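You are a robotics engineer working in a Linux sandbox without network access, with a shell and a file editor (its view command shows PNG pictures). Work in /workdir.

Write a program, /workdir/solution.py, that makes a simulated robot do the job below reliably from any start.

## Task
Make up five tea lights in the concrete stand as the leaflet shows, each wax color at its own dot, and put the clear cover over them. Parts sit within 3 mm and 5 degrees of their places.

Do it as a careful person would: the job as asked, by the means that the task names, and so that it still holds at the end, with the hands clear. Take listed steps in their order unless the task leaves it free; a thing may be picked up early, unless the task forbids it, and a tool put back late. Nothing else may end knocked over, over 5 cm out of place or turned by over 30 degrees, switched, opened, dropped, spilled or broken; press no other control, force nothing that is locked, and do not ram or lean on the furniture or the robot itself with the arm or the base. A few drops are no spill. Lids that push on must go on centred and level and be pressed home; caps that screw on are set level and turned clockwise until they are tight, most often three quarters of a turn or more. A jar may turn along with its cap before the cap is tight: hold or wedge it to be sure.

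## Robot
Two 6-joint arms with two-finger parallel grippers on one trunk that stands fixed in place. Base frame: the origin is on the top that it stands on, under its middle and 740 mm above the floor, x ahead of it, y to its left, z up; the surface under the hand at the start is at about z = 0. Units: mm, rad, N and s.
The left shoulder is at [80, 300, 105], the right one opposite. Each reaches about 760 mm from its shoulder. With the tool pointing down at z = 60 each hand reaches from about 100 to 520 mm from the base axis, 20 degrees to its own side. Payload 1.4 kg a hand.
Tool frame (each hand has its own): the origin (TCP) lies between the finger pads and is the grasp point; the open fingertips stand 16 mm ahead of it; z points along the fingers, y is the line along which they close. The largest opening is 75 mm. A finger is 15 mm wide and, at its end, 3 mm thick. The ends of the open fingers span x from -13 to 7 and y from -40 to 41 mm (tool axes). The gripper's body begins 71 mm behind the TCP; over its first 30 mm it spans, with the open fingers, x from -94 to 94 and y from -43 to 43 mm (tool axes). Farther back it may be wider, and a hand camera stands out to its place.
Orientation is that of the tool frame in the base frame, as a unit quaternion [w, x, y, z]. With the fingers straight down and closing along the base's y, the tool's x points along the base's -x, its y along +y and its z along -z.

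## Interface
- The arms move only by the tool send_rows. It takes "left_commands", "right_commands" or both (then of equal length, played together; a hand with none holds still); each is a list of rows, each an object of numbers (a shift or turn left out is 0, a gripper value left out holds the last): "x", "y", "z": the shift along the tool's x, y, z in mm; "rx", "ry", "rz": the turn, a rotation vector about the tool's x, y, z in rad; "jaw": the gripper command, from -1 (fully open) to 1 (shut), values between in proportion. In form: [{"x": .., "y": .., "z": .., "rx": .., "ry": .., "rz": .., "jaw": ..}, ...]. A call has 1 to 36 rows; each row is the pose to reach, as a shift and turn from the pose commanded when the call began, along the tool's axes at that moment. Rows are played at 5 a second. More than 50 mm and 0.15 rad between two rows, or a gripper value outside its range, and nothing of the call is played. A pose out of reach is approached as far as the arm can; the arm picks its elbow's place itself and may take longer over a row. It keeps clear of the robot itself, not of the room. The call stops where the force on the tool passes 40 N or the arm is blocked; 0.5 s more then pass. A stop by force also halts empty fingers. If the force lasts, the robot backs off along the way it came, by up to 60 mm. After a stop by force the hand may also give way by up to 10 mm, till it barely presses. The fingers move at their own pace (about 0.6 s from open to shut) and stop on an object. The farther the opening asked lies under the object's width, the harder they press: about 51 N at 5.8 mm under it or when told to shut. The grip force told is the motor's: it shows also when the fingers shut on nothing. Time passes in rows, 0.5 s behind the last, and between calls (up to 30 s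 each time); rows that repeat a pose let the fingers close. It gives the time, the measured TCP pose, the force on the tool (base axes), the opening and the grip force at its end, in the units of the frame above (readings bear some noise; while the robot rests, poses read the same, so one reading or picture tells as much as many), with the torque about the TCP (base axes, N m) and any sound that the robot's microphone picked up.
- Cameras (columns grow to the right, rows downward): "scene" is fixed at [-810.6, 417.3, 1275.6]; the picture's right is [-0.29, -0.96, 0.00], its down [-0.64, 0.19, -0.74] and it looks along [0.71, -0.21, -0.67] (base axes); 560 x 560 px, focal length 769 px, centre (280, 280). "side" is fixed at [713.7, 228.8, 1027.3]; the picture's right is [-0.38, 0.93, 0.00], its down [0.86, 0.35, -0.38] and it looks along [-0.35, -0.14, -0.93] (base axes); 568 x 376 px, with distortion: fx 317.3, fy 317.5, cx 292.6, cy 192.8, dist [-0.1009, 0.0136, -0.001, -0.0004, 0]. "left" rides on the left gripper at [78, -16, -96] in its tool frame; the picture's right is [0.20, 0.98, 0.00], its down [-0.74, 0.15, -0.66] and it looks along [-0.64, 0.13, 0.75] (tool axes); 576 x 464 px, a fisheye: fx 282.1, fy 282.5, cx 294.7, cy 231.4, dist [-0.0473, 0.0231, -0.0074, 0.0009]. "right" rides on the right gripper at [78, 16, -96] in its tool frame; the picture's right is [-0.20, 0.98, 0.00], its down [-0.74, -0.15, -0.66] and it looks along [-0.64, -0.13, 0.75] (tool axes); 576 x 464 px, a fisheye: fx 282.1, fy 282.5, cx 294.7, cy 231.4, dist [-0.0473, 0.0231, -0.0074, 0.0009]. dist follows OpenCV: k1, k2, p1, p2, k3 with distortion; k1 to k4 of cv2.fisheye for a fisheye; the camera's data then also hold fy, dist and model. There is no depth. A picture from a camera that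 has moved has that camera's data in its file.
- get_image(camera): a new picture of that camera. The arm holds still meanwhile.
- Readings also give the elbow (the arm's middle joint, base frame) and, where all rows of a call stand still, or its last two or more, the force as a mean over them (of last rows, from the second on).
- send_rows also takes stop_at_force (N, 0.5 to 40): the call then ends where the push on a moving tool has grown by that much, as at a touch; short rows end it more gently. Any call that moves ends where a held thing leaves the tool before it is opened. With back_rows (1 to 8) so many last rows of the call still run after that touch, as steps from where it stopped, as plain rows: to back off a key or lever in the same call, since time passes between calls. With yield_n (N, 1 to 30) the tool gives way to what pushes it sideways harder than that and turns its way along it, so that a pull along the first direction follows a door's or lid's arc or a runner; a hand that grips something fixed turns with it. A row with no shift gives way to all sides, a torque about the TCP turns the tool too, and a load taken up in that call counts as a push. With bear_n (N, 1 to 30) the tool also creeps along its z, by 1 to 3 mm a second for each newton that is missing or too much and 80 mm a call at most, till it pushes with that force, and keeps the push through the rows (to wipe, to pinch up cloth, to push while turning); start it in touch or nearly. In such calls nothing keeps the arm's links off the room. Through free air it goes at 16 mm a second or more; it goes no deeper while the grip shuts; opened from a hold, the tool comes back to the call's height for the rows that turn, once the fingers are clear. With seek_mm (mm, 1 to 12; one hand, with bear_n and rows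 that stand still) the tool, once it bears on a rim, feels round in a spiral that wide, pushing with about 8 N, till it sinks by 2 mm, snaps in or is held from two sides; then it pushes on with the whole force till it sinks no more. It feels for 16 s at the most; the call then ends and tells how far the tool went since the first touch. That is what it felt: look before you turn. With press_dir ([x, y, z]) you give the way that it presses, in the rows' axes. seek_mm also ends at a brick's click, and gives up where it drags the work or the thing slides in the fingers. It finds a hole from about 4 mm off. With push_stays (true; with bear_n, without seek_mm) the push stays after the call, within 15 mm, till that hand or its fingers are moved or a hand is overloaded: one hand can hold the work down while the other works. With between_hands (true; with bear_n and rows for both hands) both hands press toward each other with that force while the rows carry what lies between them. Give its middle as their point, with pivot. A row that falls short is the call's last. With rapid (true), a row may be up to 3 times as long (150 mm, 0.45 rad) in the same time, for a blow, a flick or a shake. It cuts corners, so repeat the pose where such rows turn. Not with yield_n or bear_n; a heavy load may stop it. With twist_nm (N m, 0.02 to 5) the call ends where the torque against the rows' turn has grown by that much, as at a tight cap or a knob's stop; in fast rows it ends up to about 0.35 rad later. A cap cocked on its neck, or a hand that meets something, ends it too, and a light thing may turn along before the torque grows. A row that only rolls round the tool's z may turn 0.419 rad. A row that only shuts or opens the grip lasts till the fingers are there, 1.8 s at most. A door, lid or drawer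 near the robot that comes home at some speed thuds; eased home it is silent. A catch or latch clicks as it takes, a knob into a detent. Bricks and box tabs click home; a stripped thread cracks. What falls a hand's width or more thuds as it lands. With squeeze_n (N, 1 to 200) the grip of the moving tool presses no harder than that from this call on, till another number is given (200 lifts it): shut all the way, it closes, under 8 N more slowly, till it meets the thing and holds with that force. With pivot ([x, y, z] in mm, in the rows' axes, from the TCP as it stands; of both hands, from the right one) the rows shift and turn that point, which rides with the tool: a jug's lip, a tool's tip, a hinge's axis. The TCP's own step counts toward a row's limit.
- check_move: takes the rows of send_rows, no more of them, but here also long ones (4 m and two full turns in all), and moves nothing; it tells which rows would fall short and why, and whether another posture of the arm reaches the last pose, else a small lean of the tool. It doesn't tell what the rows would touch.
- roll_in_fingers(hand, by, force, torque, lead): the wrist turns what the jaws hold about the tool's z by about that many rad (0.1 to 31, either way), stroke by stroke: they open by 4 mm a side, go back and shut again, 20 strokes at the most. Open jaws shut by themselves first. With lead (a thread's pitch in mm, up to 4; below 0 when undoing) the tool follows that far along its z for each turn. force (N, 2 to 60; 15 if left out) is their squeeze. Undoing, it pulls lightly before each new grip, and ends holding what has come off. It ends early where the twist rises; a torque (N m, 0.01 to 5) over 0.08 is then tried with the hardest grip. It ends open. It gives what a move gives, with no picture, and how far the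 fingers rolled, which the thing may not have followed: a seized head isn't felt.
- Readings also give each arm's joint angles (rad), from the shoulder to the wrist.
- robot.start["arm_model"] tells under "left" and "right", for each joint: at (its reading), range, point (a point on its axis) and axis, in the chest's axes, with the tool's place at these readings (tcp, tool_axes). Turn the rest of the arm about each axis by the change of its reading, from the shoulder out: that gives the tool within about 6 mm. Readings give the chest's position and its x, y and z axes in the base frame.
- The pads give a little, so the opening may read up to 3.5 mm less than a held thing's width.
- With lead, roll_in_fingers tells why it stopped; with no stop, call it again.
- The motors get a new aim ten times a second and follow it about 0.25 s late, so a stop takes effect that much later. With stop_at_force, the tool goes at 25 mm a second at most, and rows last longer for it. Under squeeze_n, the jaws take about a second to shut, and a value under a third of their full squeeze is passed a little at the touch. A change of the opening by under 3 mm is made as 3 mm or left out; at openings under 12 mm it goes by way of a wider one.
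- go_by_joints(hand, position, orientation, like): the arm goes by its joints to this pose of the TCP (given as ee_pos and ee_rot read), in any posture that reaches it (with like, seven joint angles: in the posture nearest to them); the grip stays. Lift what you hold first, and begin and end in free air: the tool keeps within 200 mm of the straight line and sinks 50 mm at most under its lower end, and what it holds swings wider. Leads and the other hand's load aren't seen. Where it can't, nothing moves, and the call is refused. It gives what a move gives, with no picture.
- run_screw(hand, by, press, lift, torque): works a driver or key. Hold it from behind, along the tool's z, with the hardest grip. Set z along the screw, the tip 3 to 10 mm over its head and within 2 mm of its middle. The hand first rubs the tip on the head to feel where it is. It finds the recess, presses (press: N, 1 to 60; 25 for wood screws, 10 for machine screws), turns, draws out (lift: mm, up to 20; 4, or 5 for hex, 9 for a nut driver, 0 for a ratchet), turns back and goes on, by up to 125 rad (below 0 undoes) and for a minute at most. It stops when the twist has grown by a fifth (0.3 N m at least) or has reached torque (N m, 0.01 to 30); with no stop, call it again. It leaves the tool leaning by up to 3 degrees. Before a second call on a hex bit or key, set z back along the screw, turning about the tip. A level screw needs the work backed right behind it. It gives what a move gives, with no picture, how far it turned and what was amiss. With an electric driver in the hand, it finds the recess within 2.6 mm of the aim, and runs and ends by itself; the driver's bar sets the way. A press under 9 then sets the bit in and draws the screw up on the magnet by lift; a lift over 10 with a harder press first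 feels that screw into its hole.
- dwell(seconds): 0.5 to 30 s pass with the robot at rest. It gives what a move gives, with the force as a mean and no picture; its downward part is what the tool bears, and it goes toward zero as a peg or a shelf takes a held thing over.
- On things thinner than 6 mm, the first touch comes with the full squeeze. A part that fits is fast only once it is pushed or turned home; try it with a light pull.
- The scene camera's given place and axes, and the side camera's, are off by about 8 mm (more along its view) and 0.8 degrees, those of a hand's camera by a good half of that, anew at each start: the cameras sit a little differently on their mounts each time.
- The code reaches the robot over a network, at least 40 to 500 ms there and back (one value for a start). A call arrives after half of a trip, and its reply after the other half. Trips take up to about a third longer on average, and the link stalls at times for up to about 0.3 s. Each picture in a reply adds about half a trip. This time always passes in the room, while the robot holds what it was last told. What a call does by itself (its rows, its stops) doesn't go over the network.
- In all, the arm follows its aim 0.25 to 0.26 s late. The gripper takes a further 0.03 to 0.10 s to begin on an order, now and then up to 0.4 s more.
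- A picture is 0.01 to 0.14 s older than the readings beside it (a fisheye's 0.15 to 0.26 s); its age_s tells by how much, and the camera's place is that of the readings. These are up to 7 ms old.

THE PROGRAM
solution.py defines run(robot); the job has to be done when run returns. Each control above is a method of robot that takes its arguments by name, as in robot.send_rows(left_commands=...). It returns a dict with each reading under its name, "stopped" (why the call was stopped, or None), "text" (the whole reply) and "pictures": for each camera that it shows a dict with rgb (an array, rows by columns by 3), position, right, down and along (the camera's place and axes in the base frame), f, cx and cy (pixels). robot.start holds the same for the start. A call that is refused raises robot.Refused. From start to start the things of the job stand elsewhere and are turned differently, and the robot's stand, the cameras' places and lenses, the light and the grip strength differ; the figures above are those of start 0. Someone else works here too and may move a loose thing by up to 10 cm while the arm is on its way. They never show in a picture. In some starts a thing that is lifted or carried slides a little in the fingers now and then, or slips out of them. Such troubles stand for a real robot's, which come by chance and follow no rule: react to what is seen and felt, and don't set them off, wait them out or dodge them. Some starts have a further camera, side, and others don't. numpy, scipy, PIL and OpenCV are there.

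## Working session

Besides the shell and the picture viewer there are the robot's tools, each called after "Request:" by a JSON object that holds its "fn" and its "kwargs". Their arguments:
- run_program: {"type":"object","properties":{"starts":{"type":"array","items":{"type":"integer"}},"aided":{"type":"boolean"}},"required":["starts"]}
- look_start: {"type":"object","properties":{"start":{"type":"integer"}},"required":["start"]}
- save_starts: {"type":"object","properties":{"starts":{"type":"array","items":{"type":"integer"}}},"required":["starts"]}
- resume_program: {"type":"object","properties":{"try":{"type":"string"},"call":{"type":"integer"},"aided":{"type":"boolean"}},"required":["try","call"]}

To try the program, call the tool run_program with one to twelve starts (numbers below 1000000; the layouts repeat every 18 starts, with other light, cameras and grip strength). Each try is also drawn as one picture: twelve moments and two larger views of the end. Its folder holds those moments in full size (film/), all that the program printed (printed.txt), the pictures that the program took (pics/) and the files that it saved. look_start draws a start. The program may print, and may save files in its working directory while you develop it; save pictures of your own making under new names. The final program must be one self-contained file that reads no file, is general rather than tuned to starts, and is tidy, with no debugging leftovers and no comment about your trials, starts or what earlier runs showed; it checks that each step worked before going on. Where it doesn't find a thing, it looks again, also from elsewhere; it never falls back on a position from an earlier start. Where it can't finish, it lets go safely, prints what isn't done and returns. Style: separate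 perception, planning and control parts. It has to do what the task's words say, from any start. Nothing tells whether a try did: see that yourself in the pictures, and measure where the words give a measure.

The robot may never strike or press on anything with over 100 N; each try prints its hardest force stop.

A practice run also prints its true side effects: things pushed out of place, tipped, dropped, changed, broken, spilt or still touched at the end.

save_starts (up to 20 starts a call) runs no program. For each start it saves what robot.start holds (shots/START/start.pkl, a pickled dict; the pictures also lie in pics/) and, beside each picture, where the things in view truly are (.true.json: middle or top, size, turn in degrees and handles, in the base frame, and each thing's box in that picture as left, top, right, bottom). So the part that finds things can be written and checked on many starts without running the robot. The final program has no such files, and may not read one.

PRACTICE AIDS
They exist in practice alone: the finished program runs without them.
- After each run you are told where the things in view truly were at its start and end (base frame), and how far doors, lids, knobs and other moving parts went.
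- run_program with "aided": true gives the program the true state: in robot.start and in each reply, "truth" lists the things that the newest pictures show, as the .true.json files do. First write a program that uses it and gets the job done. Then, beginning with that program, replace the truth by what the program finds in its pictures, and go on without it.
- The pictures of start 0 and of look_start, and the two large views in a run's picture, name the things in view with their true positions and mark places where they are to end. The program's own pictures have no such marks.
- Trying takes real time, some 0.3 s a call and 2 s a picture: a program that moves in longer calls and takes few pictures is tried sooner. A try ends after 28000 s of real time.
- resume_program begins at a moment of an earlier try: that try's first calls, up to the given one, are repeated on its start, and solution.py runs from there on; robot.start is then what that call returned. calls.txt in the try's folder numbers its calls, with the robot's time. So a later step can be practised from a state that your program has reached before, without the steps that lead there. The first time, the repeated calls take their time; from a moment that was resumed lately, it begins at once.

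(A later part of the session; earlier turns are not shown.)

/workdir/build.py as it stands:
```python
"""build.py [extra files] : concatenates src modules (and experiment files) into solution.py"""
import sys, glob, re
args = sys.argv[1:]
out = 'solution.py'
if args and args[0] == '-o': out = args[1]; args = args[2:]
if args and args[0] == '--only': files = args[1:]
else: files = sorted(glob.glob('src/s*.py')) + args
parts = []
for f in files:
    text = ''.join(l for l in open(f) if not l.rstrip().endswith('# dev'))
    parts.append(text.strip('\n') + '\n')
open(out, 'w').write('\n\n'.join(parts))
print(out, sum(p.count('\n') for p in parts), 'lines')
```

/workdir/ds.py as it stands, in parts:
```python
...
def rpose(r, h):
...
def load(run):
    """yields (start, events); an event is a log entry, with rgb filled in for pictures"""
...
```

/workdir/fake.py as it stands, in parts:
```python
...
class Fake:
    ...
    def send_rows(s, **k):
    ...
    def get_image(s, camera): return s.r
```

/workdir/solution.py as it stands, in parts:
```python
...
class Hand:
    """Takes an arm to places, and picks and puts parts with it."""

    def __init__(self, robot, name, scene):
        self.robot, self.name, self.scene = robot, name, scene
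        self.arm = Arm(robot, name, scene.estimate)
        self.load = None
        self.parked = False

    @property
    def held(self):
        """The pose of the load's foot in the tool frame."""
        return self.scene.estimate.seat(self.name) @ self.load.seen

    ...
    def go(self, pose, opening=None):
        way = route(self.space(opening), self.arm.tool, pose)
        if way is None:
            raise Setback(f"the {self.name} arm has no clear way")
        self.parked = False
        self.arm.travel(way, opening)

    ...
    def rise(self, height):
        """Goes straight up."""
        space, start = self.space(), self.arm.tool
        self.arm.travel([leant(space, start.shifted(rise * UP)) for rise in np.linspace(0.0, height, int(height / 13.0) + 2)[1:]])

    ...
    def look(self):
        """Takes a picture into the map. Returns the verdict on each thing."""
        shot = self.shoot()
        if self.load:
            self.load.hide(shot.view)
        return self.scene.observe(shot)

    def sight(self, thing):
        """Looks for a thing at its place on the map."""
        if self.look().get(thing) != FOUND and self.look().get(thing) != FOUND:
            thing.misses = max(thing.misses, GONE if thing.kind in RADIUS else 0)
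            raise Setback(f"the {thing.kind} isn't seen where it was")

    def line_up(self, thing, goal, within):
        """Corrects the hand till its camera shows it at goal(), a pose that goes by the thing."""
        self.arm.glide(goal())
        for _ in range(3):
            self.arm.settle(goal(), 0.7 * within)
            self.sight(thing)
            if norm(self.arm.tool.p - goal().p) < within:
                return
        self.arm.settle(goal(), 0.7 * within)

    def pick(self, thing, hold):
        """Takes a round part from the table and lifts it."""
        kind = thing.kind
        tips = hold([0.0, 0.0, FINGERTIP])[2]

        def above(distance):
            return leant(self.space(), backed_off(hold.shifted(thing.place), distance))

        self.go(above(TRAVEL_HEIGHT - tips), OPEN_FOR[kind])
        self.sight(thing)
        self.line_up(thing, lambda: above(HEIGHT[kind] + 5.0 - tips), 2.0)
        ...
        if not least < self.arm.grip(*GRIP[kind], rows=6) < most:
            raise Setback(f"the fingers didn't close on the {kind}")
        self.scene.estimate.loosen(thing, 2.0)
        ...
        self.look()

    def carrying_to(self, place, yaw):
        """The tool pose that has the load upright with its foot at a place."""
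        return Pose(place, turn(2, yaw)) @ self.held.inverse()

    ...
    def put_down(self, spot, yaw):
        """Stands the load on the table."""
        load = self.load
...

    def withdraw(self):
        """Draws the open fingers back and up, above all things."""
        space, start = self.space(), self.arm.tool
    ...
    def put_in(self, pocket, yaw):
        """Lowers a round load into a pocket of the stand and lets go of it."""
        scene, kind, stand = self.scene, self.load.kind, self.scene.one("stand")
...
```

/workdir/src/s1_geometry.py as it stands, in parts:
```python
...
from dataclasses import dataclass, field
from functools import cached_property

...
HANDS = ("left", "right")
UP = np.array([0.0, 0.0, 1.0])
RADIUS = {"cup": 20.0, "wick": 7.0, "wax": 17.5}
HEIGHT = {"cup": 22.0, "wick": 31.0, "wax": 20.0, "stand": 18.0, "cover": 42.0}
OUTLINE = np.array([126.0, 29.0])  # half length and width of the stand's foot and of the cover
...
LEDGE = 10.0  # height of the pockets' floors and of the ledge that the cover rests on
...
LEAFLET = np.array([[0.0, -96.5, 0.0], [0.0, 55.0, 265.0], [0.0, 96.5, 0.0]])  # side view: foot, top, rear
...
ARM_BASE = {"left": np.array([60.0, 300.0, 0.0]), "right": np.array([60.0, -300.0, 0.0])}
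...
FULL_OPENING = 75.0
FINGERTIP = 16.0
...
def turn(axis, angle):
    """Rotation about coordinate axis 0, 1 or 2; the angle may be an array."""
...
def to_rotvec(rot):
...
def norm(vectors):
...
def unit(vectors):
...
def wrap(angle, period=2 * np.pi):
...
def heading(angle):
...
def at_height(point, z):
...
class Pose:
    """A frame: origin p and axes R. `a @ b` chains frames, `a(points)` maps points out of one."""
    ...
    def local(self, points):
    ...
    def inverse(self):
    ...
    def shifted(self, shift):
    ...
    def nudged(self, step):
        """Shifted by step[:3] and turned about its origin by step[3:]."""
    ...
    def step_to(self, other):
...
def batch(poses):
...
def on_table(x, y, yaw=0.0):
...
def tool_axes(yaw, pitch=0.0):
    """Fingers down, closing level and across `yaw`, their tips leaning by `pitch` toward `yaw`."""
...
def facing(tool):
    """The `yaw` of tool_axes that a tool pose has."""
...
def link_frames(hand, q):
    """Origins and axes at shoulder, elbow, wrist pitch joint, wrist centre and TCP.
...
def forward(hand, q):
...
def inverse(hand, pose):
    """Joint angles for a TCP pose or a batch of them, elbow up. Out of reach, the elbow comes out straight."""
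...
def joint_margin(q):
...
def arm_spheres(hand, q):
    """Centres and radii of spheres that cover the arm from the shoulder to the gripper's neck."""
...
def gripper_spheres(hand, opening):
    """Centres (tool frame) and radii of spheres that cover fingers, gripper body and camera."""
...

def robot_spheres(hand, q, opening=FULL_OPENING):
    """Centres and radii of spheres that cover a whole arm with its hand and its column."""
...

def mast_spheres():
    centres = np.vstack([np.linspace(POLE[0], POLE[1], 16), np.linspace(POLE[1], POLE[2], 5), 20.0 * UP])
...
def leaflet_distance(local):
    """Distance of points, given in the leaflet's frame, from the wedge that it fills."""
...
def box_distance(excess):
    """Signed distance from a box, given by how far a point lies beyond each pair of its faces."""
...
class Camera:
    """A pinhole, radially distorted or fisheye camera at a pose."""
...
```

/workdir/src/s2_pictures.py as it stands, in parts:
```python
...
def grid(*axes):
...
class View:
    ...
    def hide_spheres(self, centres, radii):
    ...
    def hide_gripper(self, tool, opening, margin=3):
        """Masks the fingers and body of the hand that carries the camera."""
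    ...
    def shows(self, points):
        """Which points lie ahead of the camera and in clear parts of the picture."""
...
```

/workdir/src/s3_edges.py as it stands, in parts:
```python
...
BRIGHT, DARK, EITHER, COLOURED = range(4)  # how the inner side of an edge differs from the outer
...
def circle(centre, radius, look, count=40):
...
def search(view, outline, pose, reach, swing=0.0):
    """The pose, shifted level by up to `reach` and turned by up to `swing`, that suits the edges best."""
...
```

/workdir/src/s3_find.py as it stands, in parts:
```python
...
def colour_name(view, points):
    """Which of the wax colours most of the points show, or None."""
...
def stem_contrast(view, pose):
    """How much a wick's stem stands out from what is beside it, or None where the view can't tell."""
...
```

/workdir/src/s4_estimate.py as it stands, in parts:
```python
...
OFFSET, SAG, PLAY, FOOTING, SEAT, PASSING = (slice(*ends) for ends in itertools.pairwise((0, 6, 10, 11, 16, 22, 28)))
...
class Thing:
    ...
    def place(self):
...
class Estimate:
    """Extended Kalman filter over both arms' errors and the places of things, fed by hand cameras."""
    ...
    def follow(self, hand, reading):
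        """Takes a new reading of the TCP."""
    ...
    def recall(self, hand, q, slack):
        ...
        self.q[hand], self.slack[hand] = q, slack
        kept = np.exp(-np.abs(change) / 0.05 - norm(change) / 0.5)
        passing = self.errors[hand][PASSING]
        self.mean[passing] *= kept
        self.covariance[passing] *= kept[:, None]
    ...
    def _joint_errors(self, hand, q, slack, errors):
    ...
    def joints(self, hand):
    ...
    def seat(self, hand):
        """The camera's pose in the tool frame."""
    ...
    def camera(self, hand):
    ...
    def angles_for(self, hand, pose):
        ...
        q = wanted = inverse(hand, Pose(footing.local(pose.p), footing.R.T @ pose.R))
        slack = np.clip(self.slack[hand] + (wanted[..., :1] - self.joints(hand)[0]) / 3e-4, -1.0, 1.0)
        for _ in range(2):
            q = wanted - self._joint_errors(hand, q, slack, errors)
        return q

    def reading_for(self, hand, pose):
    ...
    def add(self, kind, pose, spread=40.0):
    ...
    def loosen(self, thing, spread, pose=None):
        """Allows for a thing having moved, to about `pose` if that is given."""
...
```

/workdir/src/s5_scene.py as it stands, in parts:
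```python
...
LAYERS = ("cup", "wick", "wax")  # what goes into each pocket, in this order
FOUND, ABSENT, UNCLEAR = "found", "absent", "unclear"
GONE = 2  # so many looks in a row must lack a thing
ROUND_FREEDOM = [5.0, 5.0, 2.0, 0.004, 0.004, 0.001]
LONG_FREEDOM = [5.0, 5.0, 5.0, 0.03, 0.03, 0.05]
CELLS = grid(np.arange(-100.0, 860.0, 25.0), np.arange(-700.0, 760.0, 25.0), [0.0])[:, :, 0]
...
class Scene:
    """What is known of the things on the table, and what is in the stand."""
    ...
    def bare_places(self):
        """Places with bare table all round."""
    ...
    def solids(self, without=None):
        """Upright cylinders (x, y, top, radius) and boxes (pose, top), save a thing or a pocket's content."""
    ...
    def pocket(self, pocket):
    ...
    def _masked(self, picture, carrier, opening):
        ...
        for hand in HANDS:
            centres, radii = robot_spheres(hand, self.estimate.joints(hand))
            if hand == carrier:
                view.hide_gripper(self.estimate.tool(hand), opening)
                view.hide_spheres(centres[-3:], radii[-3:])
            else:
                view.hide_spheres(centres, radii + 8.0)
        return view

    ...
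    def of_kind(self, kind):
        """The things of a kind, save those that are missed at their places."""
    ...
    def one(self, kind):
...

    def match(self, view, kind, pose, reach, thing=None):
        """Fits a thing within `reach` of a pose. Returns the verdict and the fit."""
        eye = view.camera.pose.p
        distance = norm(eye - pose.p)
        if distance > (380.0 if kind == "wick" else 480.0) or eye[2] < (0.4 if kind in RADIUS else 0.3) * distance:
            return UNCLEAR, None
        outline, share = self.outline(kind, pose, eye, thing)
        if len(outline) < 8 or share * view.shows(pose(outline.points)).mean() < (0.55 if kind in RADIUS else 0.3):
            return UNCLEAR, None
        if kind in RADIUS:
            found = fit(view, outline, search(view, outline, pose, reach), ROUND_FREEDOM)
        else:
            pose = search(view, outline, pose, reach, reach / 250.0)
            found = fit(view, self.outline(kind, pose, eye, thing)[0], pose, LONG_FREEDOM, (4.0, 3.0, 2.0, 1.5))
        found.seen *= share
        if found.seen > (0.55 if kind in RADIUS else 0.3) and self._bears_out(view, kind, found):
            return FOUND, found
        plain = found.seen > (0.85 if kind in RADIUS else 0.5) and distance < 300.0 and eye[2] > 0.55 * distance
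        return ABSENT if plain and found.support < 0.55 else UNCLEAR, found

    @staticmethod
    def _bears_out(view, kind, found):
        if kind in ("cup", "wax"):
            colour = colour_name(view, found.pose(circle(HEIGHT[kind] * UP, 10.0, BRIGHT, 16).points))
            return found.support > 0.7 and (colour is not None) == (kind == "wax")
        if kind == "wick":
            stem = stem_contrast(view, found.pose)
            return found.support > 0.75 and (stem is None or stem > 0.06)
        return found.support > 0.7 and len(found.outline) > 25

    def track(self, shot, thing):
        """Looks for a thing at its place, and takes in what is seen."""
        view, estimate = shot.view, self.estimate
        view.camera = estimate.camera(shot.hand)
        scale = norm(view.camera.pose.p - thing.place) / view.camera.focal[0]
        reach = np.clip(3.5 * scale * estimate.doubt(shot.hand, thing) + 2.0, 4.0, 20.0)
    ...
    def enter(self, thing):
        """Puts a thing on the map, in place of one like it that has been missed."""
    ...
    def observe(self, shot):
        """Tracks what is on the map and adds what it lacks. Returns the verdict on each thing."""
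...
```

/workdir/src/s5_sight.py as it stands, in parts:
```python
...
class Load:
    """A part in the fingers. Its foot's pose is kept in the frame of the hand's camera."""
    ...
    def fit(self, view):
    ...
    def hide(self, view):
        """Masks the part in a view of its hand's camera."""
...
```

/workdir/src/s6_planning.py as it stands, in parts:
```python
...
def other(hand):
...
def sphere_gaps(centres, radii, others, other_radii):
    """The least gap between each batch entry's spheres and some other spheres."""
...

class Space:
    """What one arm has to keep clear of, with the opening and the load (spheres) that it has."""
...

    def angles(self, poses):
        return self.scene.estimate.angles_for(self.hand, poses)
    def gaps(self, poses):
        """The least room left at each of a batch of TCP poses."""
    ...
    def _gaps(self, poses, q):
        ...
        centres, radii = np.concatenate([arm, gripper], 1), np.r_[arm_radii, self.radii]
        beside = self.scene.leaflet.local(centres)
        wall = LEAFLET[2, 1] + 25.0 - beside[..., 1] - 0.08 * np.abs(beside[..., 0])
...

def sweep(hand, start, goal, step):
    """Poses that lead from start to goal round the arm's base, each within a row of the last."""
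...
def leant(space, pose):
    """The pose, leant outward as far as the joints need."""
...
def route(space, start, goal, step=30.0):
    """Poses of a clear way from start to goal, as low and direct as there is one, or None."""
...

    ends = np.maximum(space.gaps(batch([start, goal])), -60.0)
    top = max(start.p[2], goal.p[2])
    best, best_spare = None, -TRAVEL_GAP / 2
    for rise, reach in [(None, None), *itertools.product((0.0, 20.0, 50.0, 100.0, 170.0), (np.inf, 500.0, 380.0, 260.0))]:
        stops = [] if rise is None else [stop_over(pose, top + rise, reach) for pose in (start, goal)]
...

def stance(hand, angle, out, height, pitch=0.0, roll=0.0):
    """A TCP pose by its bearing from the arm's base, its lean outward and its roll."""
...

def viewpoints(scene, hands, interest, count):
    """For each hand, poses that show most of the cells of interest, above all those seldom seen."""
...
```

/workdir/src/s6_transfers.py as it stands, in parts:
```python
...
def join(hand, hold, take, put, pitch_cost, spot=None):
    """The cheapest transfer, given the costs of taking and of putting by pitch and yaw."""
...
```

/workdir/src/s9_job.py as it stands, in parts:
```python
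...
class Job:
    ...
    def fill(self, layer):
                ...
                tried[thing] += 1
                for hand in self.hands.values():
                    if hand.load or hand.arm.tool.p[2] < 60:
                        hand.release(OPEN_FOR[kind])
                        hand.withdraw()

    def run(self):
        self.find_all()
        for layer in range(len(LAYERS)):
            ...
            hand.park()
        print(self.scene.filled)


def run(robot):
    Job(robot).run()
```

```bash
cd /workdir && mkdir -p bak/c5 && cp src/*.py bak/c5/ && cat > src/s7_control.py <<'E'
from s6_transfers import *  # dev
# ======================================================================================
# Control, part 1: one arm's moves and grip
# ======================================================================================

# Friction leaves each joint up to 0.01 rad off its aim. A small shake that dies away lets it slip home.
SHAKE = np.array([0.008, 0.014, 0.0, 0.0, 0.012, 0.01])
FADE = np.r_[np.arange(1.3, 0.15, -0.1) * np.tile([1.0, -1.0], 6), 0.0]


class Setback(Exception):
    """A step didn't work."""


def read_pose(reply, hand):
    w, x, y, z = reply[hand + "_ee_rot"]
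    return Pose(reply[hand + "_ee_pos"], Rotation.from_quat([x, y, z, w]).as_matrix())


def shake_at(hand, q, sideways):
    """Amplitudes of the shake; those of shoulder, elbow and wrist pitch leave the TCP in its place."""
    origins, _ = link_frames(hand, q)
    levers = (origins[-1] - np.array(origins[:3])) @ turn(2, q[0])
    still = np.cross(levers[:, 0], levers[:, 2])
    amplitudes = SHAKE * sideways
    amplitudes[1:4] = np.clip(SHAKE[1] * still / still[0], -0.035, 0.035)
    return amplitudes


class Arm:
    """Moves one hand to true poses, through the estimate of its errors."""

    def __init__(self, robot, hand, estimate):
        self.robot, self.hand, self.estimate = robot, hand, estimate
        self.reply = robot.start
        self.aim = self.reading

    @property
    def reading(self):
        return read_pose(self.reply, self.hand)

    @property
    def tool(self):
        return self.estimate.tool(self.hand)

    @property
    def opening(self):
        return max(self.reply[self.hand + "_opening"], 0.0)

    @property
    def force(self):
        return np.array(self.reply[self.hand + "_wrist_force"])

    def play(self, aims, opening=None, **options):
        """Sends poses, in the readings' terms, as rows. Returns why the call was stopped, if it was."""
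        for first in range(0, len(aims), 36):
            rows = []
            for aim in aims[first:first + 36]:
                step = self.aim.inverse() @ aim
                rows.append(dict(zip(("x", "y", "z", "rx", "ry", "rz"), np.r_[step.p, to_rotvec(step.R)].tolist())))
                if opening is not None:
                    rows[-1]["jaw"] = float(1.0 - 2.0 * opening / FULL_OPENING)
            self.reply = self.robot.send_rows(**{self.hand + "_commands": rows}, **options)
            self.estimate.follow(self.hand, self.reading)
            lag = self.reading.step_to(aim)
            stopped = self.reply["stopped"] or ("it fell short" if norm(lag[:3]) > 14.0 or norm(lag[3:]) > 0.12 else None)
            self.aim = self.reading if stopped else aim
            if stopped:
                return stopped
        return None

    def move(self, aims, opening=None):
        stopped = self.play(aims, opening)
        if stopped:
            raise Setback(f"the {self.hand} arm was stopped on its way ({stopped})")

    def travel(self, poses, opening=None):
        """Follows a route through free air."""
        aims = [self.aim]
        for pose in poses:
            change = aims[-1].step_to(self.estimate.reading_for(self.hand, pose))
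            count = int(max(norm(change[:3]) / 48.0, norm(change[3:]) / 0.145)) + 1
            aims += [aims[-1].nudged(change * (k + 1) / count) for k in range(count)]
        self.move(aims[1:] + aims[-1:], opening)

    def glide(self, pose, sideways=True):
        """Moves straight and exactly to a pose near by, shaking the joints free of their friction."""
        goal = self.estimate.reading_for(self.hand, pose)
        change = self.aim.step_to(goal)
        count = int(max(norm(change[:3]) / 10.0, norm(change[3:]) / 0.05)) + 1
        way = [self.aim.nudged(change * (k + 1) / count) for k in range(count)]
        lead, way = way[:-3], way[-3:] + [goal] * len(FADE)
        amplitudes = shake_at(self.hand, inverse(self.hand, goal), sideways)
        self.move(lead + [forward(self.hand, inverse(self.hand, aim) + share * amplitudes) for aim, share in zip(way, FADE)])
        self.estimate.shake(self.hand, sideways)
        miss = self.aim.step_to(self.reading) * (1.0 if sideways else 0.5)
        self.aim = self.aim.nudged(miss * (0.5 if norm(miss[:3]) < 1.2 else 0.85))

    def grip(self, opening, squeeze=200.0, rows=2):
        self.play([self.aim] * rows, opening, squeeze_n=squeeze)
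        return self.opening
E
python3 - <<'E'
import re
p='/workdir/src/s4_estimate.py'; s=open(p).read()
s=s.replace('''        kept = np.exp(-np.abs(change) / 0.05 - norm(change) / 0.5)
        passing = self.errors[hand][PASSING]
''','''        self._fade(hand, np.exp(-np.abs(change) / 0.05 - norm(change) / 0.5))

    def shake(self, hand, sideways):
        """Allows for the joints having been shaken, which leaves the base joint in the middle of its play."""
        self.slack[hand] *= not sideways
        self._fade(hand, np.array([0.85, 0.85, 0.85, 0.85, 0.85, 0.85]) if sideways else np.array([0.99, 0.85, 0.85, 0.85, 0.99, 0.99]))

    def _fade(self, hand, kept):
        passing = self.errors[hand][PASSING]
''')
s=s.replace('''        slack = np.clip(self.slack[hand] + (wanted[..., :1] - self.joints(hand)[0]) / 3e-4, -1.0, 1.0)
        for _ in range(2):
            q = wanted - self._joint_errors(hand, q, slack, errors)
''','''        for _ in range(2):
            q = wanted - self._joint_errors(hand, q, 0.0, errors)
''')
open(p,'w').write(s)
E
cat > tmp/simscene.py <<'E'
"""dev: a Scene filled from the layout's true places"""
import sys; sys.path.insert(0,'/workdir')
from lg import *
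LAY=pickle.load(open('/workdir/layouts.pkl','rb'))
def simscene(n):
    s=pickle.load(open(f'/workdir/shots/{n}/start.pkl','rb')); est=Estimate({h:rpose(s,h) for h in HANDS},{h:Camera(s['pictures'][h]) for h in HANDS}); sc=Scene(s,est)
    L=LAY[n%18]
    for k,c,x,y,yaw in L['things']:
        if k is None: continue
        t=est.add(k,on_table(x,y,np.radians(yaw)),1.); t.colour=c; sc.things.append(t)
    sc.looks+=1; sc.grey_looks+=sc.table&(CELLS[...,1]<520)&(CELLS[...,0]<800)&(CELLS[...,0]>0)
    return sc
E
cat > tmp/r1.py <<'E'
from simscene import *
for n in range(18):
    sc=simscene(n); o=[]
    for h in HANDS:
        sp=Space(sc,h,75,alone=True); out=1 if h=='left' else -1
        for r,z,p in ((200,170,.12),(140,130,-.1)):
            ang=np.arange(-2.2,2.21,.2); poses=batch([stance(h,out*a,r,z,p) for a in ang]); g=sp.gaps(poses)
            o.append(''.join('#' if x>20 else '+' if x>5 else '.' for x in g))
    print(n,' '.join(o),np.round(sc.leaflet.p[:2]),round(np.degrees(sc.leaflet.yaw)))
E
cd tmp && python3 r1.py
```

```text
0 ...+################### +.+###+++++++++++###### ...+#######+........... +.+###+++++............ [ 342. -374.] -178
1 ...+################### +.+###+++++++++++###### ...+#######+........... +.+###+++++............ [ 366. -358.] -174
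2 ...+################### +.+###+++++++++++###### ...+#######..........## +.+###++++++........+## [546. -70.] -139
3 ...+################### +.+###+++++++++++###### ...+################### +.+###+++++++++++###### [670. 214.] -92
4 ...+################### +.+###+++++++++++###### ...+##########+.+###### +.+###+++++++++++###### [608. -58.] -131
5 ...+################### +.+###+++++++++++###### ...+#######..........## +.+###+++++..........## [536. -24.] -137
6 ...+################### +.+###+++++++++++###### ...+#######............ +.+###++++............. [ 366. -358.] 179
7 ...+################### +.+###+++++++++++###### ...+########+.......### +.+###+++++++......#### [594. -78.] -138
8 ...+################### +.+###+++++++++++###### ...+########........... +.+###+++++............ [ 330. -384.] 179
9 ...+################### +.+###+++++++++++###### ...+########+......#### +.+###+++++++.....+#### [618. -30.] -135
10 ...+################### +.+###+++++++++++###### ...+#########....+##### +.+###+++++++++++###### [536. -68.] -129
11 ...+################### +.+###+++++++++++###### ...+#######............ +.+###++++............. [ 412. -350.] 180
12 ...+################### +.+###+++++++++++###### ...+#######+........+## +.+###++++++........### [562. -40.] -136
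13 ...+################### +.+###+++++++++++###### ...+################### +.+###+++++++++++###### [672. 214.] -89
14 ...+################### +.+###+++++++++++###### ...+########........### +.+###+++++++......+### [670.   6.] -138
15 ...+################### +.+###+++++++++++###### ...+#######+.........## +.+###++++++........+## [ 522. -104.] -141
16 ...+################### +.+###+++++++++++###### ...+################### +.+###+++++++++++###### [678.  44.] -94
17 ...+################### +.+###+++++++++++###### ...+#####.............+ +.+###++++............# [470. -84.] -142
```

```bash
cd /workdir && python3 - <<'E'
p='/workdir/src/s6_planning.py'; s=open(p).read()
old=s[s.index('class Space:'):s.index('    def angles(self, poses):')]
new='''def fixture_gaps(leaflet, centres, radii):
    """The least gap between each batch entry's spheres and the table, the leaflet, the wall behind it and the mast."""
    beside = leaflet.local(centres)
    wall = LEAFLET[2, 1] + 25.0 - beside[..., 1] - 0.08 * np.abs(beside[..., 0])
    gaps = np.min([centres[..., 2], leaflet_distance(beside) - 8.0, wall], 0) - radii
    return np.minimum(gaps.min(-1), sphere_gaps(centres, radii, *mast_spheres()))


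def stance(hand, angle, out, height, pitch=0.0, roll=0.0):
    """A TCP pose by its bearing from the arm's base, its lean outward and its roll."""
    return Pose(ARM_BASE[hand] + out * heading(angle) + height * UP, tool_axes(angle, pitch) @ turn(2, roll))


@cache
def rest_pose(leaflet, hand):
    """A folded posture that leaves the middle of the table to the other arm."""
    outward = 1.0 if hand == "left" else -1.0
    poses = [stance(hand, outward * angle, 200.0, 170.0, 0.12) for angle in np.arange(0.9, -1.0, -0.05)]
    return max(poses, key=lambda pose: min(fixture_gaps(leaflet, *robot_spheres(hand, inverse(hand, pose), column=False)), 25.0))


class Space:
    """What one arm has to keep clear of, with the opening and the load (spheres) that it has.

    The other arm is taken to be where it is, or at rest if the move is planned `ahead`.
    """

    def __init__(self, scene, hand, opening, load=None, without=None, ahead=False):
        self.scene, self.hand = scene, hand
        self.cylinders, self.boxes = scene.solids(without)
        q = inverse(other(hand), rest_pose(scene.leaflet, other(hand))) if ahead else scene.estimate.joints(other(hand))
        self.other_arm = robot_spheres(other(hand), q)
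        self.centres, self.radii = gripper_spheres(hand, opening)
        if load is not None:
            self.centres, self.radii = np.vstack([self.centres, load[0]]), np.r_[self.radii, load[1]]

'''
s=s.replace(old,new)
old=s[s.index('        beside = self.scene.leaflet.local(centres)'):s.index('def sweep(')]
new='''        gaps = [centres[..., 2]]
        for x, y, top, radius in self.cylinders:
            gaps.append(box_distance(np.stack([norm(gripper[..., :2] - [x, y]) - radius, gripper[..., 2] - top], -1)))
        for pose, top in self.boxes:
            gaps.append(box_distance(np.abs(pose.local(gripper)) - [*OUTLINE, top]))
        own = norm(gripper[:, :, None] - arm[:, None, :8]) - arm_radii[:8] - self.radii[:, None]
        return np.min([(np.min(gaps, 0) - self.radii).min(1), fixture_gaps(self.scene.leaflet, centres, radii),
                       sphere_gaps(centres, radii, *self.other_arm) - 22.0, own.min((1, 2)),
                       sphere_gaps(gripper, self.radii, *column_spheres(self.hand)) - 3.0], 0)


'''.replace("gaps = [centres[..., 2]]","gaps = [gripper[..., 2]]")
s=s.replace(old,new)
i=s.rindex('def stance('); j=s.index('def viewpoints(')
s=s[:i]+s[j:]
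s=s.replace("alone=True","ahead=True")
s=s.replace('''    ends = np.maximum(space.gaps(batch([start, goal])), -60.0)
''','''    ends = np.maximum(space.gaps(batch([start, goal])), -60.0)
    if ends[1] < -6.0:
        return None
''')
open(p,'w').write(s)

p='/workdir/src/s1_geometry.py'; s=open(p).read()
s=s.replace("from functools import cached_property","from functools import cache, cached_property")
old=s[s.index('def robot_spheres('):s.index('def mast_spheres')]
new='''def column_spheres(hand):
    return ARM_BASE[hand] + np.outer([30.0, 70.0, 105.0], UP), np.array([40.0, 40.0, 48.0])


def robot_spheres(hand, q, column=True):
    """Centres and radii of spheres that cover a whole arm with its open hand, and its column."""
    centres, radii = gripper_spheres(hand, FULL_OPENING)
    parts = [arm_spheres(hand, q), (forward(hand, q)(centres), radii)] + [column_spheres(hand)] * column
    return tuple(np.concatenate(some) for some in zip(*parts))


'''
s=s.replace(old,new)
open(p,'w').write(s)

p='/workdir/src/s5_scene.py'; s=open(p).read()
s=s.replace('''            centres, radii = robot_spheres(hand, self.estimate.joints(hand))
            if hand == carrier:
                view.hide_gripper(self.estimate.tool(hand), opening)
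                view.hide_spheres(centres[-3:], radii[-3:])
            else:
''','''            if hand == carrier:
                view.hide_gripper(self.estimate.tool(hand), opening)
                view.hide_spheres(*column_spheres(hand))
            else:
                centres, radii = robot_spheres(hand, self.estimate.joints(hand))
''')
old=s[s.index('    def match(self'):s.index('    def track(self')]
new='''    def match(self, view, kind, pose, reach, thing=None):
        """Fits a thing within `reach` of a pose. Returns the verdict and the fit."""
        eye = view.camera.pose.p
        distance = norm(eye - pose.p)
        steep_enough = eye[2] > distance * (0.25 if distance < 200.0 else 0.4 if kind in RADIUS else 0.3)
        if distance > (380.0 if kind == "wick" else 480.0) or not steep_enough:
            return UNCLEAR, None
        least = 0.45 if kind in RADIUS and thing else 0.55 if kind in RADIUS else 0.14 if thing and distance < 220.0 else 0.3
        outline, share = self.outline(kind, pose, eye, thing)
        if len(outline) < 8 or share * view.shows(pose(outline.points)).mean() < least:
            return UNCLEAR, None
        if kind in RADIUS:
            found = fit(view, outline, search(view, outline, pose, reach), ROUND_FREEDOM)
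        else:
            pose = search(view, outline, pose, reach, reach / 250.0)
            found = fit(view, self.outline(kind, pose, eye, thing)[0], pose, LONG_FREEDOM, (4.0, 3.0, 2.0, 1.5))
        found.seen *= share
        if found.seen > least and self._bears_out(view, kind, found, thing):
            return FOUND, found
        plain = found.seen > (0.85 if kind in RADIUS else 0.5) and distance < 300.0 and eye[2] > 0.55 * distance
        return ABSENT if plain and found.support < 0.55 else UNCLEAR, found

    @staticmethod
    def _bears_out(view, kind, found, thing):
        if kind in ("cup", "wax"):
            colour = colour_name(view, found.pose(circle(HEIGHT[kind] * UP, 10.0, BRIGHT, 16).points))
            if thing is not None:
                return found.support > 0.7 and (colour in (None, "yellow") if kind == "cup" else colour in (None, thing.colour))
            return found.support > 0.7 and (colour is not None) == (kind == "wax")
        if kind == "wick":
            stem = stem_contrast(view, found.pose)
            return found.support > 0.75 and (stem is None or stem > 0.06)
        return found.support > 0.7 and len(found.outline) > (35 if kind == "stand" else 25)

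'''
s=s.replace(old,new)
open(p,'w').write(s)
E
cat > src/s6_transfers.py <<'E'
from s6_planning import *  # dev
# ======================================================================================
# Planning, part 2: how to take hold of a part and where to put it
# ======================================================================================

# A cup is pinched by its wall, as it would buckle if it were squeezed across.
WALL = 19.3
OPEN_FOR = {"cup": 17.0, "wick": 20.0, "wax": 50.0, "cover": FULL_OPENING}
RELEASE_TO = {"cup": 13.0, "wick": 13.0, "wax": 43.0, "cover": 72.0}
BITE = {"cup": 9.0, "wick": 7.0, "wax": 7.0, "cover": 20.0}  # how far below a part's top the fingertips go
DEEP_BITE = {"cup": 11.0, "wick": 14.0, "wax": 12.0, "cover": 20.0}  # the same, where it goes down on the table
RELEASE_HEIGHT = {"cup": 12.5, "wick": 12.8, "wax": 22.5, "cover": LEDGE}  # of a part's foot, in the stand
AIM_HEIGHT = {"cup": 23.0, "wick": 24.0, "wax": 47.0, "cover": 26.0}  # where it is lined up
CARRY_HEIGHT = {"cup": 42.0, "wick": 42.0, "wax": 54.0, "cover": 52.0}  # where it comes in over the stand
YAWS = np.radians(np.arange(0.0, 360.0, 12.0))
PITCHES = np.radians(np.arange(-15.0, 50.0, 3.0))
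NO_WAY = 1000.0


@dataclass
class Transfer:
    """One hand takes a part at `hold` (the TCP's pose from the part's foot) and puts it down turned to `yaw`."""
    hand: str
    hold: Pose
    yaw: float
    cost: float
    spot: np.ndarray = None  # a place on the table, if the part can't go straight into the stand


def holds(kind, hand, bite, yaws=YAWS, along=0.0):
    """TCP poses relative to a part's foot, for each pitch and yaw."""
    pitch, yaw = grid(PITCHES, yaws).reshape(-1, 2).T
    axes = tool_axes(yaw, pitch)
    middle = np.stack([-2.0 + 4.0 * np.clip(pitch / 0.5, -1.0, 1.0), 0.0 * pitch, FINGERTIP - 0.4 + 0.0 * pitch], -1)
    if kind == "cup":
        middle[:, 1] = -WALL if hand == "left" else WALL
        along = -2.0 * (1.0 - pitch[:, None] / 0.37)
    return Pose((HEIGHT[kind] - bite) * UP + along * heading(yaw) - (axes @ middle[..., None])[..., 0], axes)


def backed_off(poses, distance):
    """Poses drawn back, halfway between along the fingers and straight up."""
    return poses.shifted(distance * unit(UP - poses.R[..., 2]))


def load_spheres(kind, pose):
    """Spheres that cover a part with its foot at `pose` in the tool frame."""
    if kind == "cover":
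        centres, radius = grid(np.linspace(-112.0, 112.0, 12), [-15.0, 15.0], [15.0, 28.0]).reshape(-1, 3), 17.0
    elif kind == "wick":
        centres, radius = np.vstack([circle(3.0 * UP, 4.0, BRIGHT, 4).points, 12.0 * UP]), 4.0
    else:
        centres, radius = circle(HEIGHT[kind] / 2 * UP, RADIUS[kind] - 10.0, BRIGHT, 6).points, 12.0
    return pose(centres), np.full(len(centres), radius)


def pose_costs(space, stages, least_gap=1.5):
    """How awkward a move through the stages is, for each entry of the batches."""
    gaps = np.min([space.gaps(poses) for poses in stages], 0)
    q = np.array([space.angles(poses) for poses in stages])
    strain = np.maximum(0.1 - joint_margin(q), 0.0).max(0) * 8.0 + np.maximum(0.7 - q[..., 2], 0.0).max(0) * 3.0
    return np.where(gaps > least_gap, 0.3 * np.maximum(7.0 - gaps, 0.0) + strain + 0.1 * np.abs(q[0, :, 5]), NO_WAY)


def table_costs(scene, hand, kind, place, hold, thing):
    """Costs of taking a part from a place on the table, or of putting it there."""
    space = Space(scene, hand, OPEN_FOR[kind], without=thing, ahead=True)
    return pose_costs(space, [backed_off(hold.shifted(place), distance) for distance in (0.0, 15.0, 32.0)])


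def pocket_costs(scene, hand, kind, pocket, hold):
    space = Space(scene, hand, RELEASE_TO[kind], without=pocket, ahead=True)
    heights = (RELEASE_HEIGHT[kind], AIM_HEIGHT[kind], max(AIM_HEIGHT[kind], 36.0))
    return pose_costs(space, [hold.shifted(scene.pocket(pocket) + height * UP) for height in heights])


def join(hand, hold, take, put, pitch_cost, spot=None, yaws=YAWS):
    """The cheapest transfer, given the costs of taking and of putting by pitch and yaw."""
    take, put = take.reshape(len(PITCHES), -1), put.reshape(len(PITCHES), -1)
    costs = take.min(1) + put.min(1) + pitch_cost * np.abs(PITCHES + 0.05)
    best = costs.argmin()
    return Transfer(hand, hold[best * len(yaws) + take[best].argmin()], yaws[put[best].argmin()], costs[best], spot)


def cheapest(transfers):
    return min(transfers, key=lambda transfer: transfer.cost)


def plan_transfer(scene, thing, pocket, hands=HANDS):
    """The best way to bring a round part to a pocket: straight, or first to a spot on the table."""
    kind = thing.kind
    hold, deep = ({hand: holds(kind, hand, bite[kind]) for hand in HANDS} for bite in (BITE, DEEP_BITE))
    puts = {hand: pocket_costs(scene, hand, kind, pocket, hold[hand]) for hand in HANDS}

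    def straight_from(place, hands):
        return cheapest([join(hand, hold[hand], table_costs(scene, hand, kind, place, hold[hand], thing), puts[hand], 8.0)
                         for hand in hands])

    best = straight_from(thing.place, hands)
    if best.cost < 5.0:
        return best
    putter = min(HANDS, key=lambda hand: join(hand, hold[hand], 0.0 * puts[hand], puts[hand], 8.0).cost)
    for hand in hands:
        take = table_costs(scene, hand, kind, thing.place, deep[hand], thing)
        for spot in free_spots(scene, thing, {hand, putter})[:4] if take.min() < NO_WAY else []:
            first = join(hand, deep[hand], take, table_costs(scene, hand, kind, spot, deep[hand], thing), 1.0, spot)
            first.cost += 2.5 + straight_from(spot, [putter]).cost
            best = cheapest([best, first])
    return best if best.cost < NO_WAY else None


def free_spots(scene, thing, hands):
    """Free places on the table in easy reach of the hands, the best first."""
    spots = np.reshape([place for place in scene.bare_places() if norm(place - thing.place) > 40.0], (-1, 3))
    room = np.array([scene.room(spot, thing) for spot in spots])
    stretch = np.max([np.abs(norm(spots - ARM_BASE[hand]) - 330.0) for hand in hands], 0)
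    costs = np.maximum(75.0 - room, 0.0) * 4.0 + np.maximum(stretch - 70.0, 0.0) * 2.0 + 0.2 * norm(spots - thing.place)
    return [spots[index] for index in np.argsort(costs) if room[index] > RADIUS[thing.kind] + 15.0]


def plan_cover(scene, cover):
    """The best way to bring the cover over the stand, held as near its middle as can be."""
    stand = scene.one("stand")
    ends, transfers = np.array([0.0, np.pi]), []
    for hand, along in itertools.product(HANDS, (0.0, -12.0, 12.0, -25.0, 25.0, -45.0, 45.0)):
        space = Space(scene, hand, FULL_OPENING, without=cover, ahead=True)
        hold, fitted = (holds("cover", hand, BITE["cover"], thing.pose.yaw + ends, along) for thing in (cover, stand))
        take = pose_costs(space, [hold.shifted(cover.place + rise * UP) for rise in (0.0, 8.0)])
        put = pose_costs(space, [fitted.shifted(stand.place + height * UP) for height in (LEDGE, CARRY_HEIGHT["cover"] - 4.0)])
        transfers.append(join(hand, hold, take + 0.06 * abs(along), put, 3.0, yaws=stand.pose.yaw + ends))
        transfers[-1].hold = hold[np.argmin([norm(transfers[-1].hold.step_to(hold[k])) for k in range(len(hold.p))])]
    best = cheapest(transfers)
    return best if best.cost < NO_WAY else None
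E
sed -i '/transfers\[-1\].hold = hold/d' src/s6_transfers.py
cat > tmp/r2.py <<'E'
from simscene import *
import time
def pl(p): return f'{p.hand[0]}{np.degrees(np.arccos(-p.hold.R[2,2])):.0f}/{p.cost:.1f}{"R" if p.spot is not None else ""}' if p else 'NONE'
for n in map(int,sys.argv[1:]) if sys.argv[1:] else range(18):
    sc=simscene(n); t=time.time(); print(n,end=' ')
    for lev,kind in enumerate(LAYERS):
        for k,th in enumerate(sc.of_kind(kind)):
            print(f'{kind[:2]}:'+pl(plan_transfer(sc,th,k)),end=' ')
            sc.things.remove(th); sc.filled[k]=lev+1
    if sc.one('cover'):
        p=plan_cover(sc,sc.one('cover')); print('cover',pl(p),p and p.hold.p.round(),end=' ')
    print(round(time.time()-t))
E
cd tmp && python3 r2.py
```

```text
0 cu:l15/3.2 cu:l9/1.4 cu:NONE cu:l36/3.3R cu:r45/3.4R wi:r36/5.6 wi:l27/4.2 wi:r3/0.2 wi:l3/0.2 wi:r3/0.1 wa:l27/4.3 wa:r3/1.0 wa:r3/0.3 wa:l3/0.3 wa:r3/0.0 cover r6/0.7 [-3. -0. 37.] 10
1 cu:r36/3.3R cu:l33/3.2R cu:NONE cu:r12/1.9 cu:l3/0.2 wi:l27/4.3 wi:l3/0.2 wi:l39/3.3R wi:l3/0.1 wi:r3/0.0 wa:l6/1.2 wa:r3/0.1 wa:r3/0.0 wa:l3/0.1 wa:r3/0.0 13
2 cu:l30/5.0 cu:l3/0.1 cu:l39/3.3R cu:l3/0.1 cu:l3/0.2 wi:l3/0.1 wi:l24/4.2 wi:l3/0.0 wi:l3/0.0 wi:l3/0.0 wa:l3/0.1 wa:l3/0.0 wa:l3/0.2 wa:l3/0.1 wa:l3/0.2 cover l3/0.2 [-1. -1. 38.] 8
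3 cu:l3/0.1 cu:l3/0.1 cu:l3/0.2 cu:l3/0.1 cu:l3/0.1 wi:l3/0.0 wi:l3/0.0 wi:l3/0.1 wi:l3/0.0 wi:l3/0.1 wa:l15/3.4 wa:r0/2.6R wa:l3/0.0 wa:l3/0.0 wa:l3/0.2 cover l3/0.2 [-0.  2. 38.] 10
4 cu:l3/0.1 cu:l3/0.3 cu:l42/3.4R cu:NONE cu:l36/3.3R wi:l3/0.1 wi:l27/4.2 wi:l3/0.2 wi:l3/0.0 wi:l3/0.1 wa:l12/2.1 wa:l12/1.6 wa:l3/0.1 wa:l3/0.1 wa:l3/0.1 cover l3/0.2 [-1. -1. 38.] 9
5 cu:l30/4.8 cu:l3/0.0 cu:l3/0.1 cu:l3/0.2 cu:l3/0.2 wi:l3/0.2 wi:l3/0.0 wi:l3/0.1 wi:l3/0.0 wi:l3/0.0 wa:l3/0.1 wa:l3/0.1 wa:l6/0.7 wa:l3/0.1 wa:l3/0.0 cover l3/0.3 [-1. -1. 38.] 7
6 cu:NONE cu:l33/3.3R cu:r48/4.2R cu:l3/0.3 cu:l6/1.1 wi:r24/4.2 wi:r6/1.2 wi:r3/0.2 wi:r3/0.1 wi:r3/0.0 wa:r15/2.1 wa:r3/0.4 wa:r3/0.2 wa:l3/0.2 wa:l3/0.1 9
7 cu:l3/0.3 cu:l3/0.1 cu:NONE cu:l3/0.1 cu:l3/0.3 wi:l3/0.1 wi:l3/0.0 wi:l9/1.5 wi:l3/0.2 wi:l3/0.0 wa:l3/0.3 wa:l15/3.8 wa:l3/0.1 wa:l3/0.1 wa:l3/0.1 6
8 cu:l3/0.2 cu:r27/4.4 cu:NONE cu:l24/4.1 cu:l39/3.3R wi:r3/0.3 wi:l3/0.6 wi:r3/0.0 wi:r3/0.0 wi:r3/0.2 wa:l3/0.9 wa:l3/0.2 wa:r3/0.0 wa:r3/0.0 wa:l3/0.0 cover r3/0.1 [-2.  0. 38.] 11
9 cu:l3/0.2 cu:l39/3.3R cu:l3/0.1 cu:l3/0.1 cu:l6/1.3 wi:l12/2.0 wi:l3/0.1 wi:l3/0.1 wi:l3/0.0 wi:l3/0.1 wa:l3/0.2 wa:l3/0.1 wa:l3/0.2 wa:r27/4.3 wa:l3/0.1 cover l9/0.8 [-3. -2. 37.] 7
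10 cu:l3/0.1 cu:l3/0.2 cu:l27/4.7 cu:l3/0.1 cu:l36/3.3R wi:l36/3.3R wi:l3/0.2 wi:l3/0.0 wi:l3/0.1 wi:l3/0.1 wa:l3/0.1 wa:l3/0.0 wa:l3/0.1 wa:l3/0.1 wa:l3/0.0 cover l3/0.2 [-1. -1. 38.] 10
11 cu:r3/0.3 cu:l9/1.3 cu:NONE cu:NONE cu:r36/3.3R wi:r48/4.8R wi:r3/0.3 wi:l48/3.6R wi:r3/0.0 wi:r3/0.0 wa:r6/1.0 wa:r15/2.4 wa:r3/0.1 wa:l30/4.8 wa:r3/0.1 cover r3/0.4 [-2.  0. 37.] 12
12 cu:l3/0.1 cu:l3/0.3 cu:l3/0.1 cu:l3/0.1 cu:l3/0.1 wi:l27/4.2 wi:l3/0.2 wi:l3/0.0 wi:l3/0.0 wi:l3/0.1 wa:l3/0.0 wa:l3/0.1 wa:l3/0.1 wa:l3/0.1 wa:l3/0.1 6
13 cu:l3/0.1 cu:l3/0.1 cu:l3/0.3 cu:l3/0.1 cu:l3/0.1 wi:l3/0.0 wi:l3/0.0 wi:l3/0.0 wi:l3/0.0 wi:l3/0.1 wa:r3/2.7R wa:l3/0.1 wa:r30/5.0 wa:l3/0.1 wa:l3/0.8 cover l9/0.8 [-0.  3. 37.] 9
14 cu:l3/0.1 cu:l6/1.0 cu:l39/3.3R cu:l3/0.2 cu:l30/4.9 wi:l3/0.0 wi:l45/3.4R wi:l30/4.6 wi:l3/0.0 wi:l3/0.0 wa:l3/0.0 wa:l3/0.2 wa:l3/0.0 wa:l9/1.6 wa:l6/1.3 cover l3/0.2 [-1. -1. 38.] 8
15 cu:l36/3.2R cu:l3/0.1 cu:l3/0.1 cu:l45/3.4R cu:l3/0.6 wi:l3/0.1 wi:l3/0.0 wi:l3/0.2 wi:l3/0.1 wi:l3/0.1 wa:l3/0.1 wa:l3/0.0 wa:l3/0.0 wa:l3/0.1 wa:l3/0.0 cover l3/0.3 [ 1.  1. 38.] 9
16 cu:l3/0.1 cu:l3/0.1 cu:l3/0.2 cu:r3/0.1 cu:r3/0.1 wi:r3/0.6 wi:l3/0.1 wi:l3/0.2 wi:r3/0.8 wi:r3/0.0 wa:r3/0.4 wa:r3/0.4 wa:r3/0.1 wa:r3/0.0 wa:r3/0.0 7
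17 cu:l3/0.1 cu:l3/0.2 cu:l45/3.5R cu:l45/3.4R cu:l36/3.3R wi:l3/0.5 wi:l3/0.0 wi:l3/0.1 wi:l3/0.1 wi:l3/0.3 wa:l3/0.2 wa:l3/0.0 wa:l3/0.0 wa:l3/0.1 wa:l9/1.0 cover l3/0.2 [-1. -1. 38.] 10
```

```bash
cd /workdir && cat > src/s8_hand.py <<'E'
from s7_control import *  # dev
# ======================================================================================
# Control, part 2: one hand's skills, each checked by its camera
# ======================================================================================

TRAVEL_HEIGHT = 50.0  # nothing on the table stands this tall
SQUEEZE = {"cup": 8.0, "wick": 8.0, "wax": 8.0, "cover": 14.0}
HELD_OPENING = {"cup": (1.5, 8.0), "wick": (0.6, 3.5), "wax": (33.0, 37.5), "cover": (54.0, 60.0)}


class Hand:
    """Takes an arm to places, and picks and puts parts with it."""

    def __init__(self, robot, name, scene):
        self.robot, self.name, self.scene = robot, name, scene
        self.arm = Arm(robot, name, scene.estimate)
        self.load = None
        self.parked = False

    @property
    def held(self):
        """The pose of the load's foot in the tool frame."""
        return self.scene.estimate.seat(self.name) @ self.load.seen

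    def space(self, opening=None, without=None):
        load = load_spheres(self.load.kind, self.held) if self.load else None
        return Space(self.scene, self.name, self.arm.opening if opening is None else opening, load, without)

    def go(self, pose, opening=None):
        space = self.space(opening)
        way = route(space, self.arm.tool, leant(space, pose))
        if way is None:
            raise Setback(f"the {self.name} arm has no clear way")
        self.parked = False
        self.arm.travel(way, opening)

    def park(self):
        if not self.parked:
            self.go(rest_pose(self.scene.leaflet, self.name))
            self.parked = True

    def rise(self, height):
        """Goes straight up."""
        space, start = self.space(), self.arm.tool
        self.arm.travel([leant(space, start.shifted(rise * UP)) for rise in np.linspace(0.0, height, int(height / 13.0) + 2)[1:]])

    def withdraw(self):
        """Draws the open fingers back and up, above all things."""
        space, start = self.space(), self.arm.tool
        height = max(TRAVEL_HEIGHT + 3.0 - start([0.0, 0.0, FINGERTIP])[2], 10.0)
        self.arm.travel([leant(space, backed_off(start, distance)) for distance in np.linspace(0.0, height, 4)[1:]])

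    def shoot(self):
        picture = self.robot.get_image(camera=self.name)["pictures"][self.name]
        return self.scene.shot(self.name, picture, self.arm.opening)

    def look(self):
        """Takes a picture into the map. Returns the verdict on each thing."""
        shot = self.shoot()
        if self.load:
            self.load.hide(shot.view)
        return self.scene.observe(shot)

    def sight(self, thing):
        """Looks for a thing at its place on the map."""
        if self.look().get(thing) != FOUND and self.look().get(thing) != FOUND:
            thing.misses = max(thing.misses, GONE if thing.kind in RADIUS else 0)
            raise Setback(f"the {thing.kind} isn't seen where it was")

    def line_up(self, thing, goal, within, sideways=True):
        """Corrects the hand till its camera shows it at goal(), a pose that goes by the thing."""
        for attempt in range(4):
            self.arm.glide(leant(self.space(), goal()), sideways or attempt > 0)
            self.sight(thing)
            miss = self.arm.tool.p - goal().p
            if norm(miss * [1.0, 1.0, 0.6]) < within * (1.0 + 0.2 * attempt):
                return

    def grasp(self, kind):
        least, most = HELD_OPENING[kind]
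        if not least < self.arm.grip(0.0, SQUEEZE[kind], rows=6) < most:
            raise Setback(f"the fingers didn't close on the {kind}")

    def take_up(self, thing, pose):
        self.scene.things.remove(thing)
        self.scene.carried = self.load = Load(thing.kind, thing.colour, self.scene.estimate.camera(self.name).pose.inverse() @ pose)
        self.rise(TRAVEL_HEIGHT)
        self.look()

    def pick(self, thing, hold):
        """Takes a round part from the table and lifts it."""
        kind = thing.kind
        tips = hold([0.0, 0.0, FINGERTIP])[2]

        def above(distance):
            return backed_off(hold.shifted(thing.place), distance)

        self.go(above(TRAVEL_HEIGHT - tips), OPEN_FOR[kind])
        self.sight(thing)
        self.line_up(thing, lambda: above(HEIGHT[kind] + 5.0 - tips), 2.0)
        self.line_up(thing, lambda: above(0.0), 1.2, sideways=False)
        self.grasp(kind)
        self.scene.estimate.loosen(thing, 2.0)
        self.sight(thing)
        self.take_up(thing, on_table(*thing.place[:2], facing(self.arm.tool)))

    def pick_cover(self, cover, hold):
        """Measures the cover from beyond its corners, where its edges show, and lifts it."""
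        hold = on_table(0.0, 0.0, -cover.pose.yaw) @ hold
        for side in (-45.0, 45.0):
            self.go(cover.pose @ Pose(45.0 * UP) @ hold @ Pose(turn(1, np.arcsin(hold.R[2, 0])) @ [85.0, side, 0.0]), FULL_OPENING)
            self.arm.glide(self.arm.tool)
            self.look()
        self.go(cover.pose @ Pose(30.0 * UP) @ hold)
        self.arm.glide(leant(self.space(), cover.pose @ Pose(24.0 * UP) @ hold))
        self.look()
        self.arm.glide(cover.pose @ hold)
        self.look()
        self.grasp("cover")
        tool = self.arm.tool
        middle = cover.place + tool.R[:, 1] * ((at_height(tool.p, 0.0) - cover.place) @ tool.R[:, 1])
        self.take_up(cover, on_table(*middle[:2], facing(tool)))

    def carrying_to(self, place, yaw):
        """The tool pose that has the load upright with its foot at a place."""
        return Pose(place, turn(2, yaw)) @ self.held.inverse()

    def release(self, opening):
        self.arm.grip(opening)
        self.scene.carried = self.load = None

    def put_down(self, spot, yaw):
        """Stands the load on the table."""
        load = self.load
        self.go(self.carrying_to(spot + TRAVEL_HEIGHT * UP, yaw))
        self.look()
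        self.arm.glide(self.carrying_to(spot + 8.0 * UP, yaw))
        self.arm.glide(self.carrying_to(spot + 0.5 * UP, yaw), sideways=False)
        self.release(OPEN_FOR[load.kind])
        thing = self.scene.estimate.add(load.kind, on_table(*spot[:2]), 3.0)
        thing.colour = load.colour
        self.scene.enter(thing)
        self.withdraw()
        self.sight(thing)

    def put_in(self, pocket, yaw):
        """Lowers a round load into a pocket of the stand and lets go of it."""
        scene, kind, stand = self.scene, self.load.kind, self.scene.one("stand")

        def over(height):
            return self.carrying_to(scene.pocket(pocket) + height * UP, yaw)

        self.go(over(CARRY_HEIGHT[kind]))
        self.sight(stand)
        self.line_up(stand, lambda: over(AIM_HEIGHT[kind]), 0.8)
        if kind == "wick":
            self.line_up(stand, lambda: over(RELEASE_HEIGHT[kind]), 0.7, sideways=False)
        else:
            self.arm.glide(over(RELEASE_HEIGHT[kind]), sideways=False)
            self.look()
        self.release(RELEASE_TO[kind])
        scene.filled[pocket] += 1
        scene.estimate.loosen(stand, 0.3)
        self.withdraw()
        self.look()

    def put_cover(self, yaw):
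        """Hooks one corner of the cover over the stand's block, draws it snug and lets the cover down level."""
        stand = self.scene.one("stand")

        def over(height, aside=0.0, tilt=0.0):
            frame = on_table(*stand.place[:2], yaw + wrap(stand.pose.yaw - yaw, np.pi))
            return frame @ Pose((aside, aside, height), turn(0, -tilt)) @ self.held.inverse()

        self.go(over(CARRY_HEIGHT["cover"]))
        self.sight(stand)
        self.line_up(stand, lambda: over(CARRY_HEIGHT["cover"] - 4.0), 1.5)
        self.line_up(stand, lambda: over(AIM_HEIGHT["cover"], 2.0, 0.07), 1.0)
        self.arm.glide(over(13.0, 2.0, 0.07), sideways=False)
        self.look()
        self.arm.glide(over(12.0, -1.5, 0.07))
        self.look()
        self.arm.glide(over(7.0, -1.0))
        self.look()
        self.release(RELEASE_TO["cover"])
        self.withdraw()
        self.look()
E
python3 - <<'E'
p='/workdir/src/s9_job.py'; s=open(p).read()
s=s.replace('''    def run(self):
''','''    def close(self):
        cover = self.scene.one("cover")
        transfer = cover and plan_cover(self.scene, cover)
        if transfer is None:
            raise Setback("the cover is out of reach")
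        hand = self.hand(transfer.hand)
        hand.pick_cover(cover, transfer.hold)
        hand.put_cover(transfer.yaw)

    def run(self):
''')
s=s.replace('''        for hand in self.hands.values():
            hand.park()
        print(self.scene.filled)''','''        print(self.scene.filled)
        self.close()
        for hand in self.hands.values():
            hand.park()''')
open(p,'w').write(s)
E
python3 - <<'E'
import sys; sys.path.insert(0,'/workdir/src')
from s9_job import *
h=holds('cover','left',20,np.array([0.]))[10]
print(np.degrees(PITCHES[10]), h.R@turn(1,np.arcsin(h.R[2,0]))@[85,45,0])
E
python3 build.py exp/dev.py
```

```text
14.999999999999998 [-73.61215932  45.         -42.5       ]
solution.py 1953 lines
```

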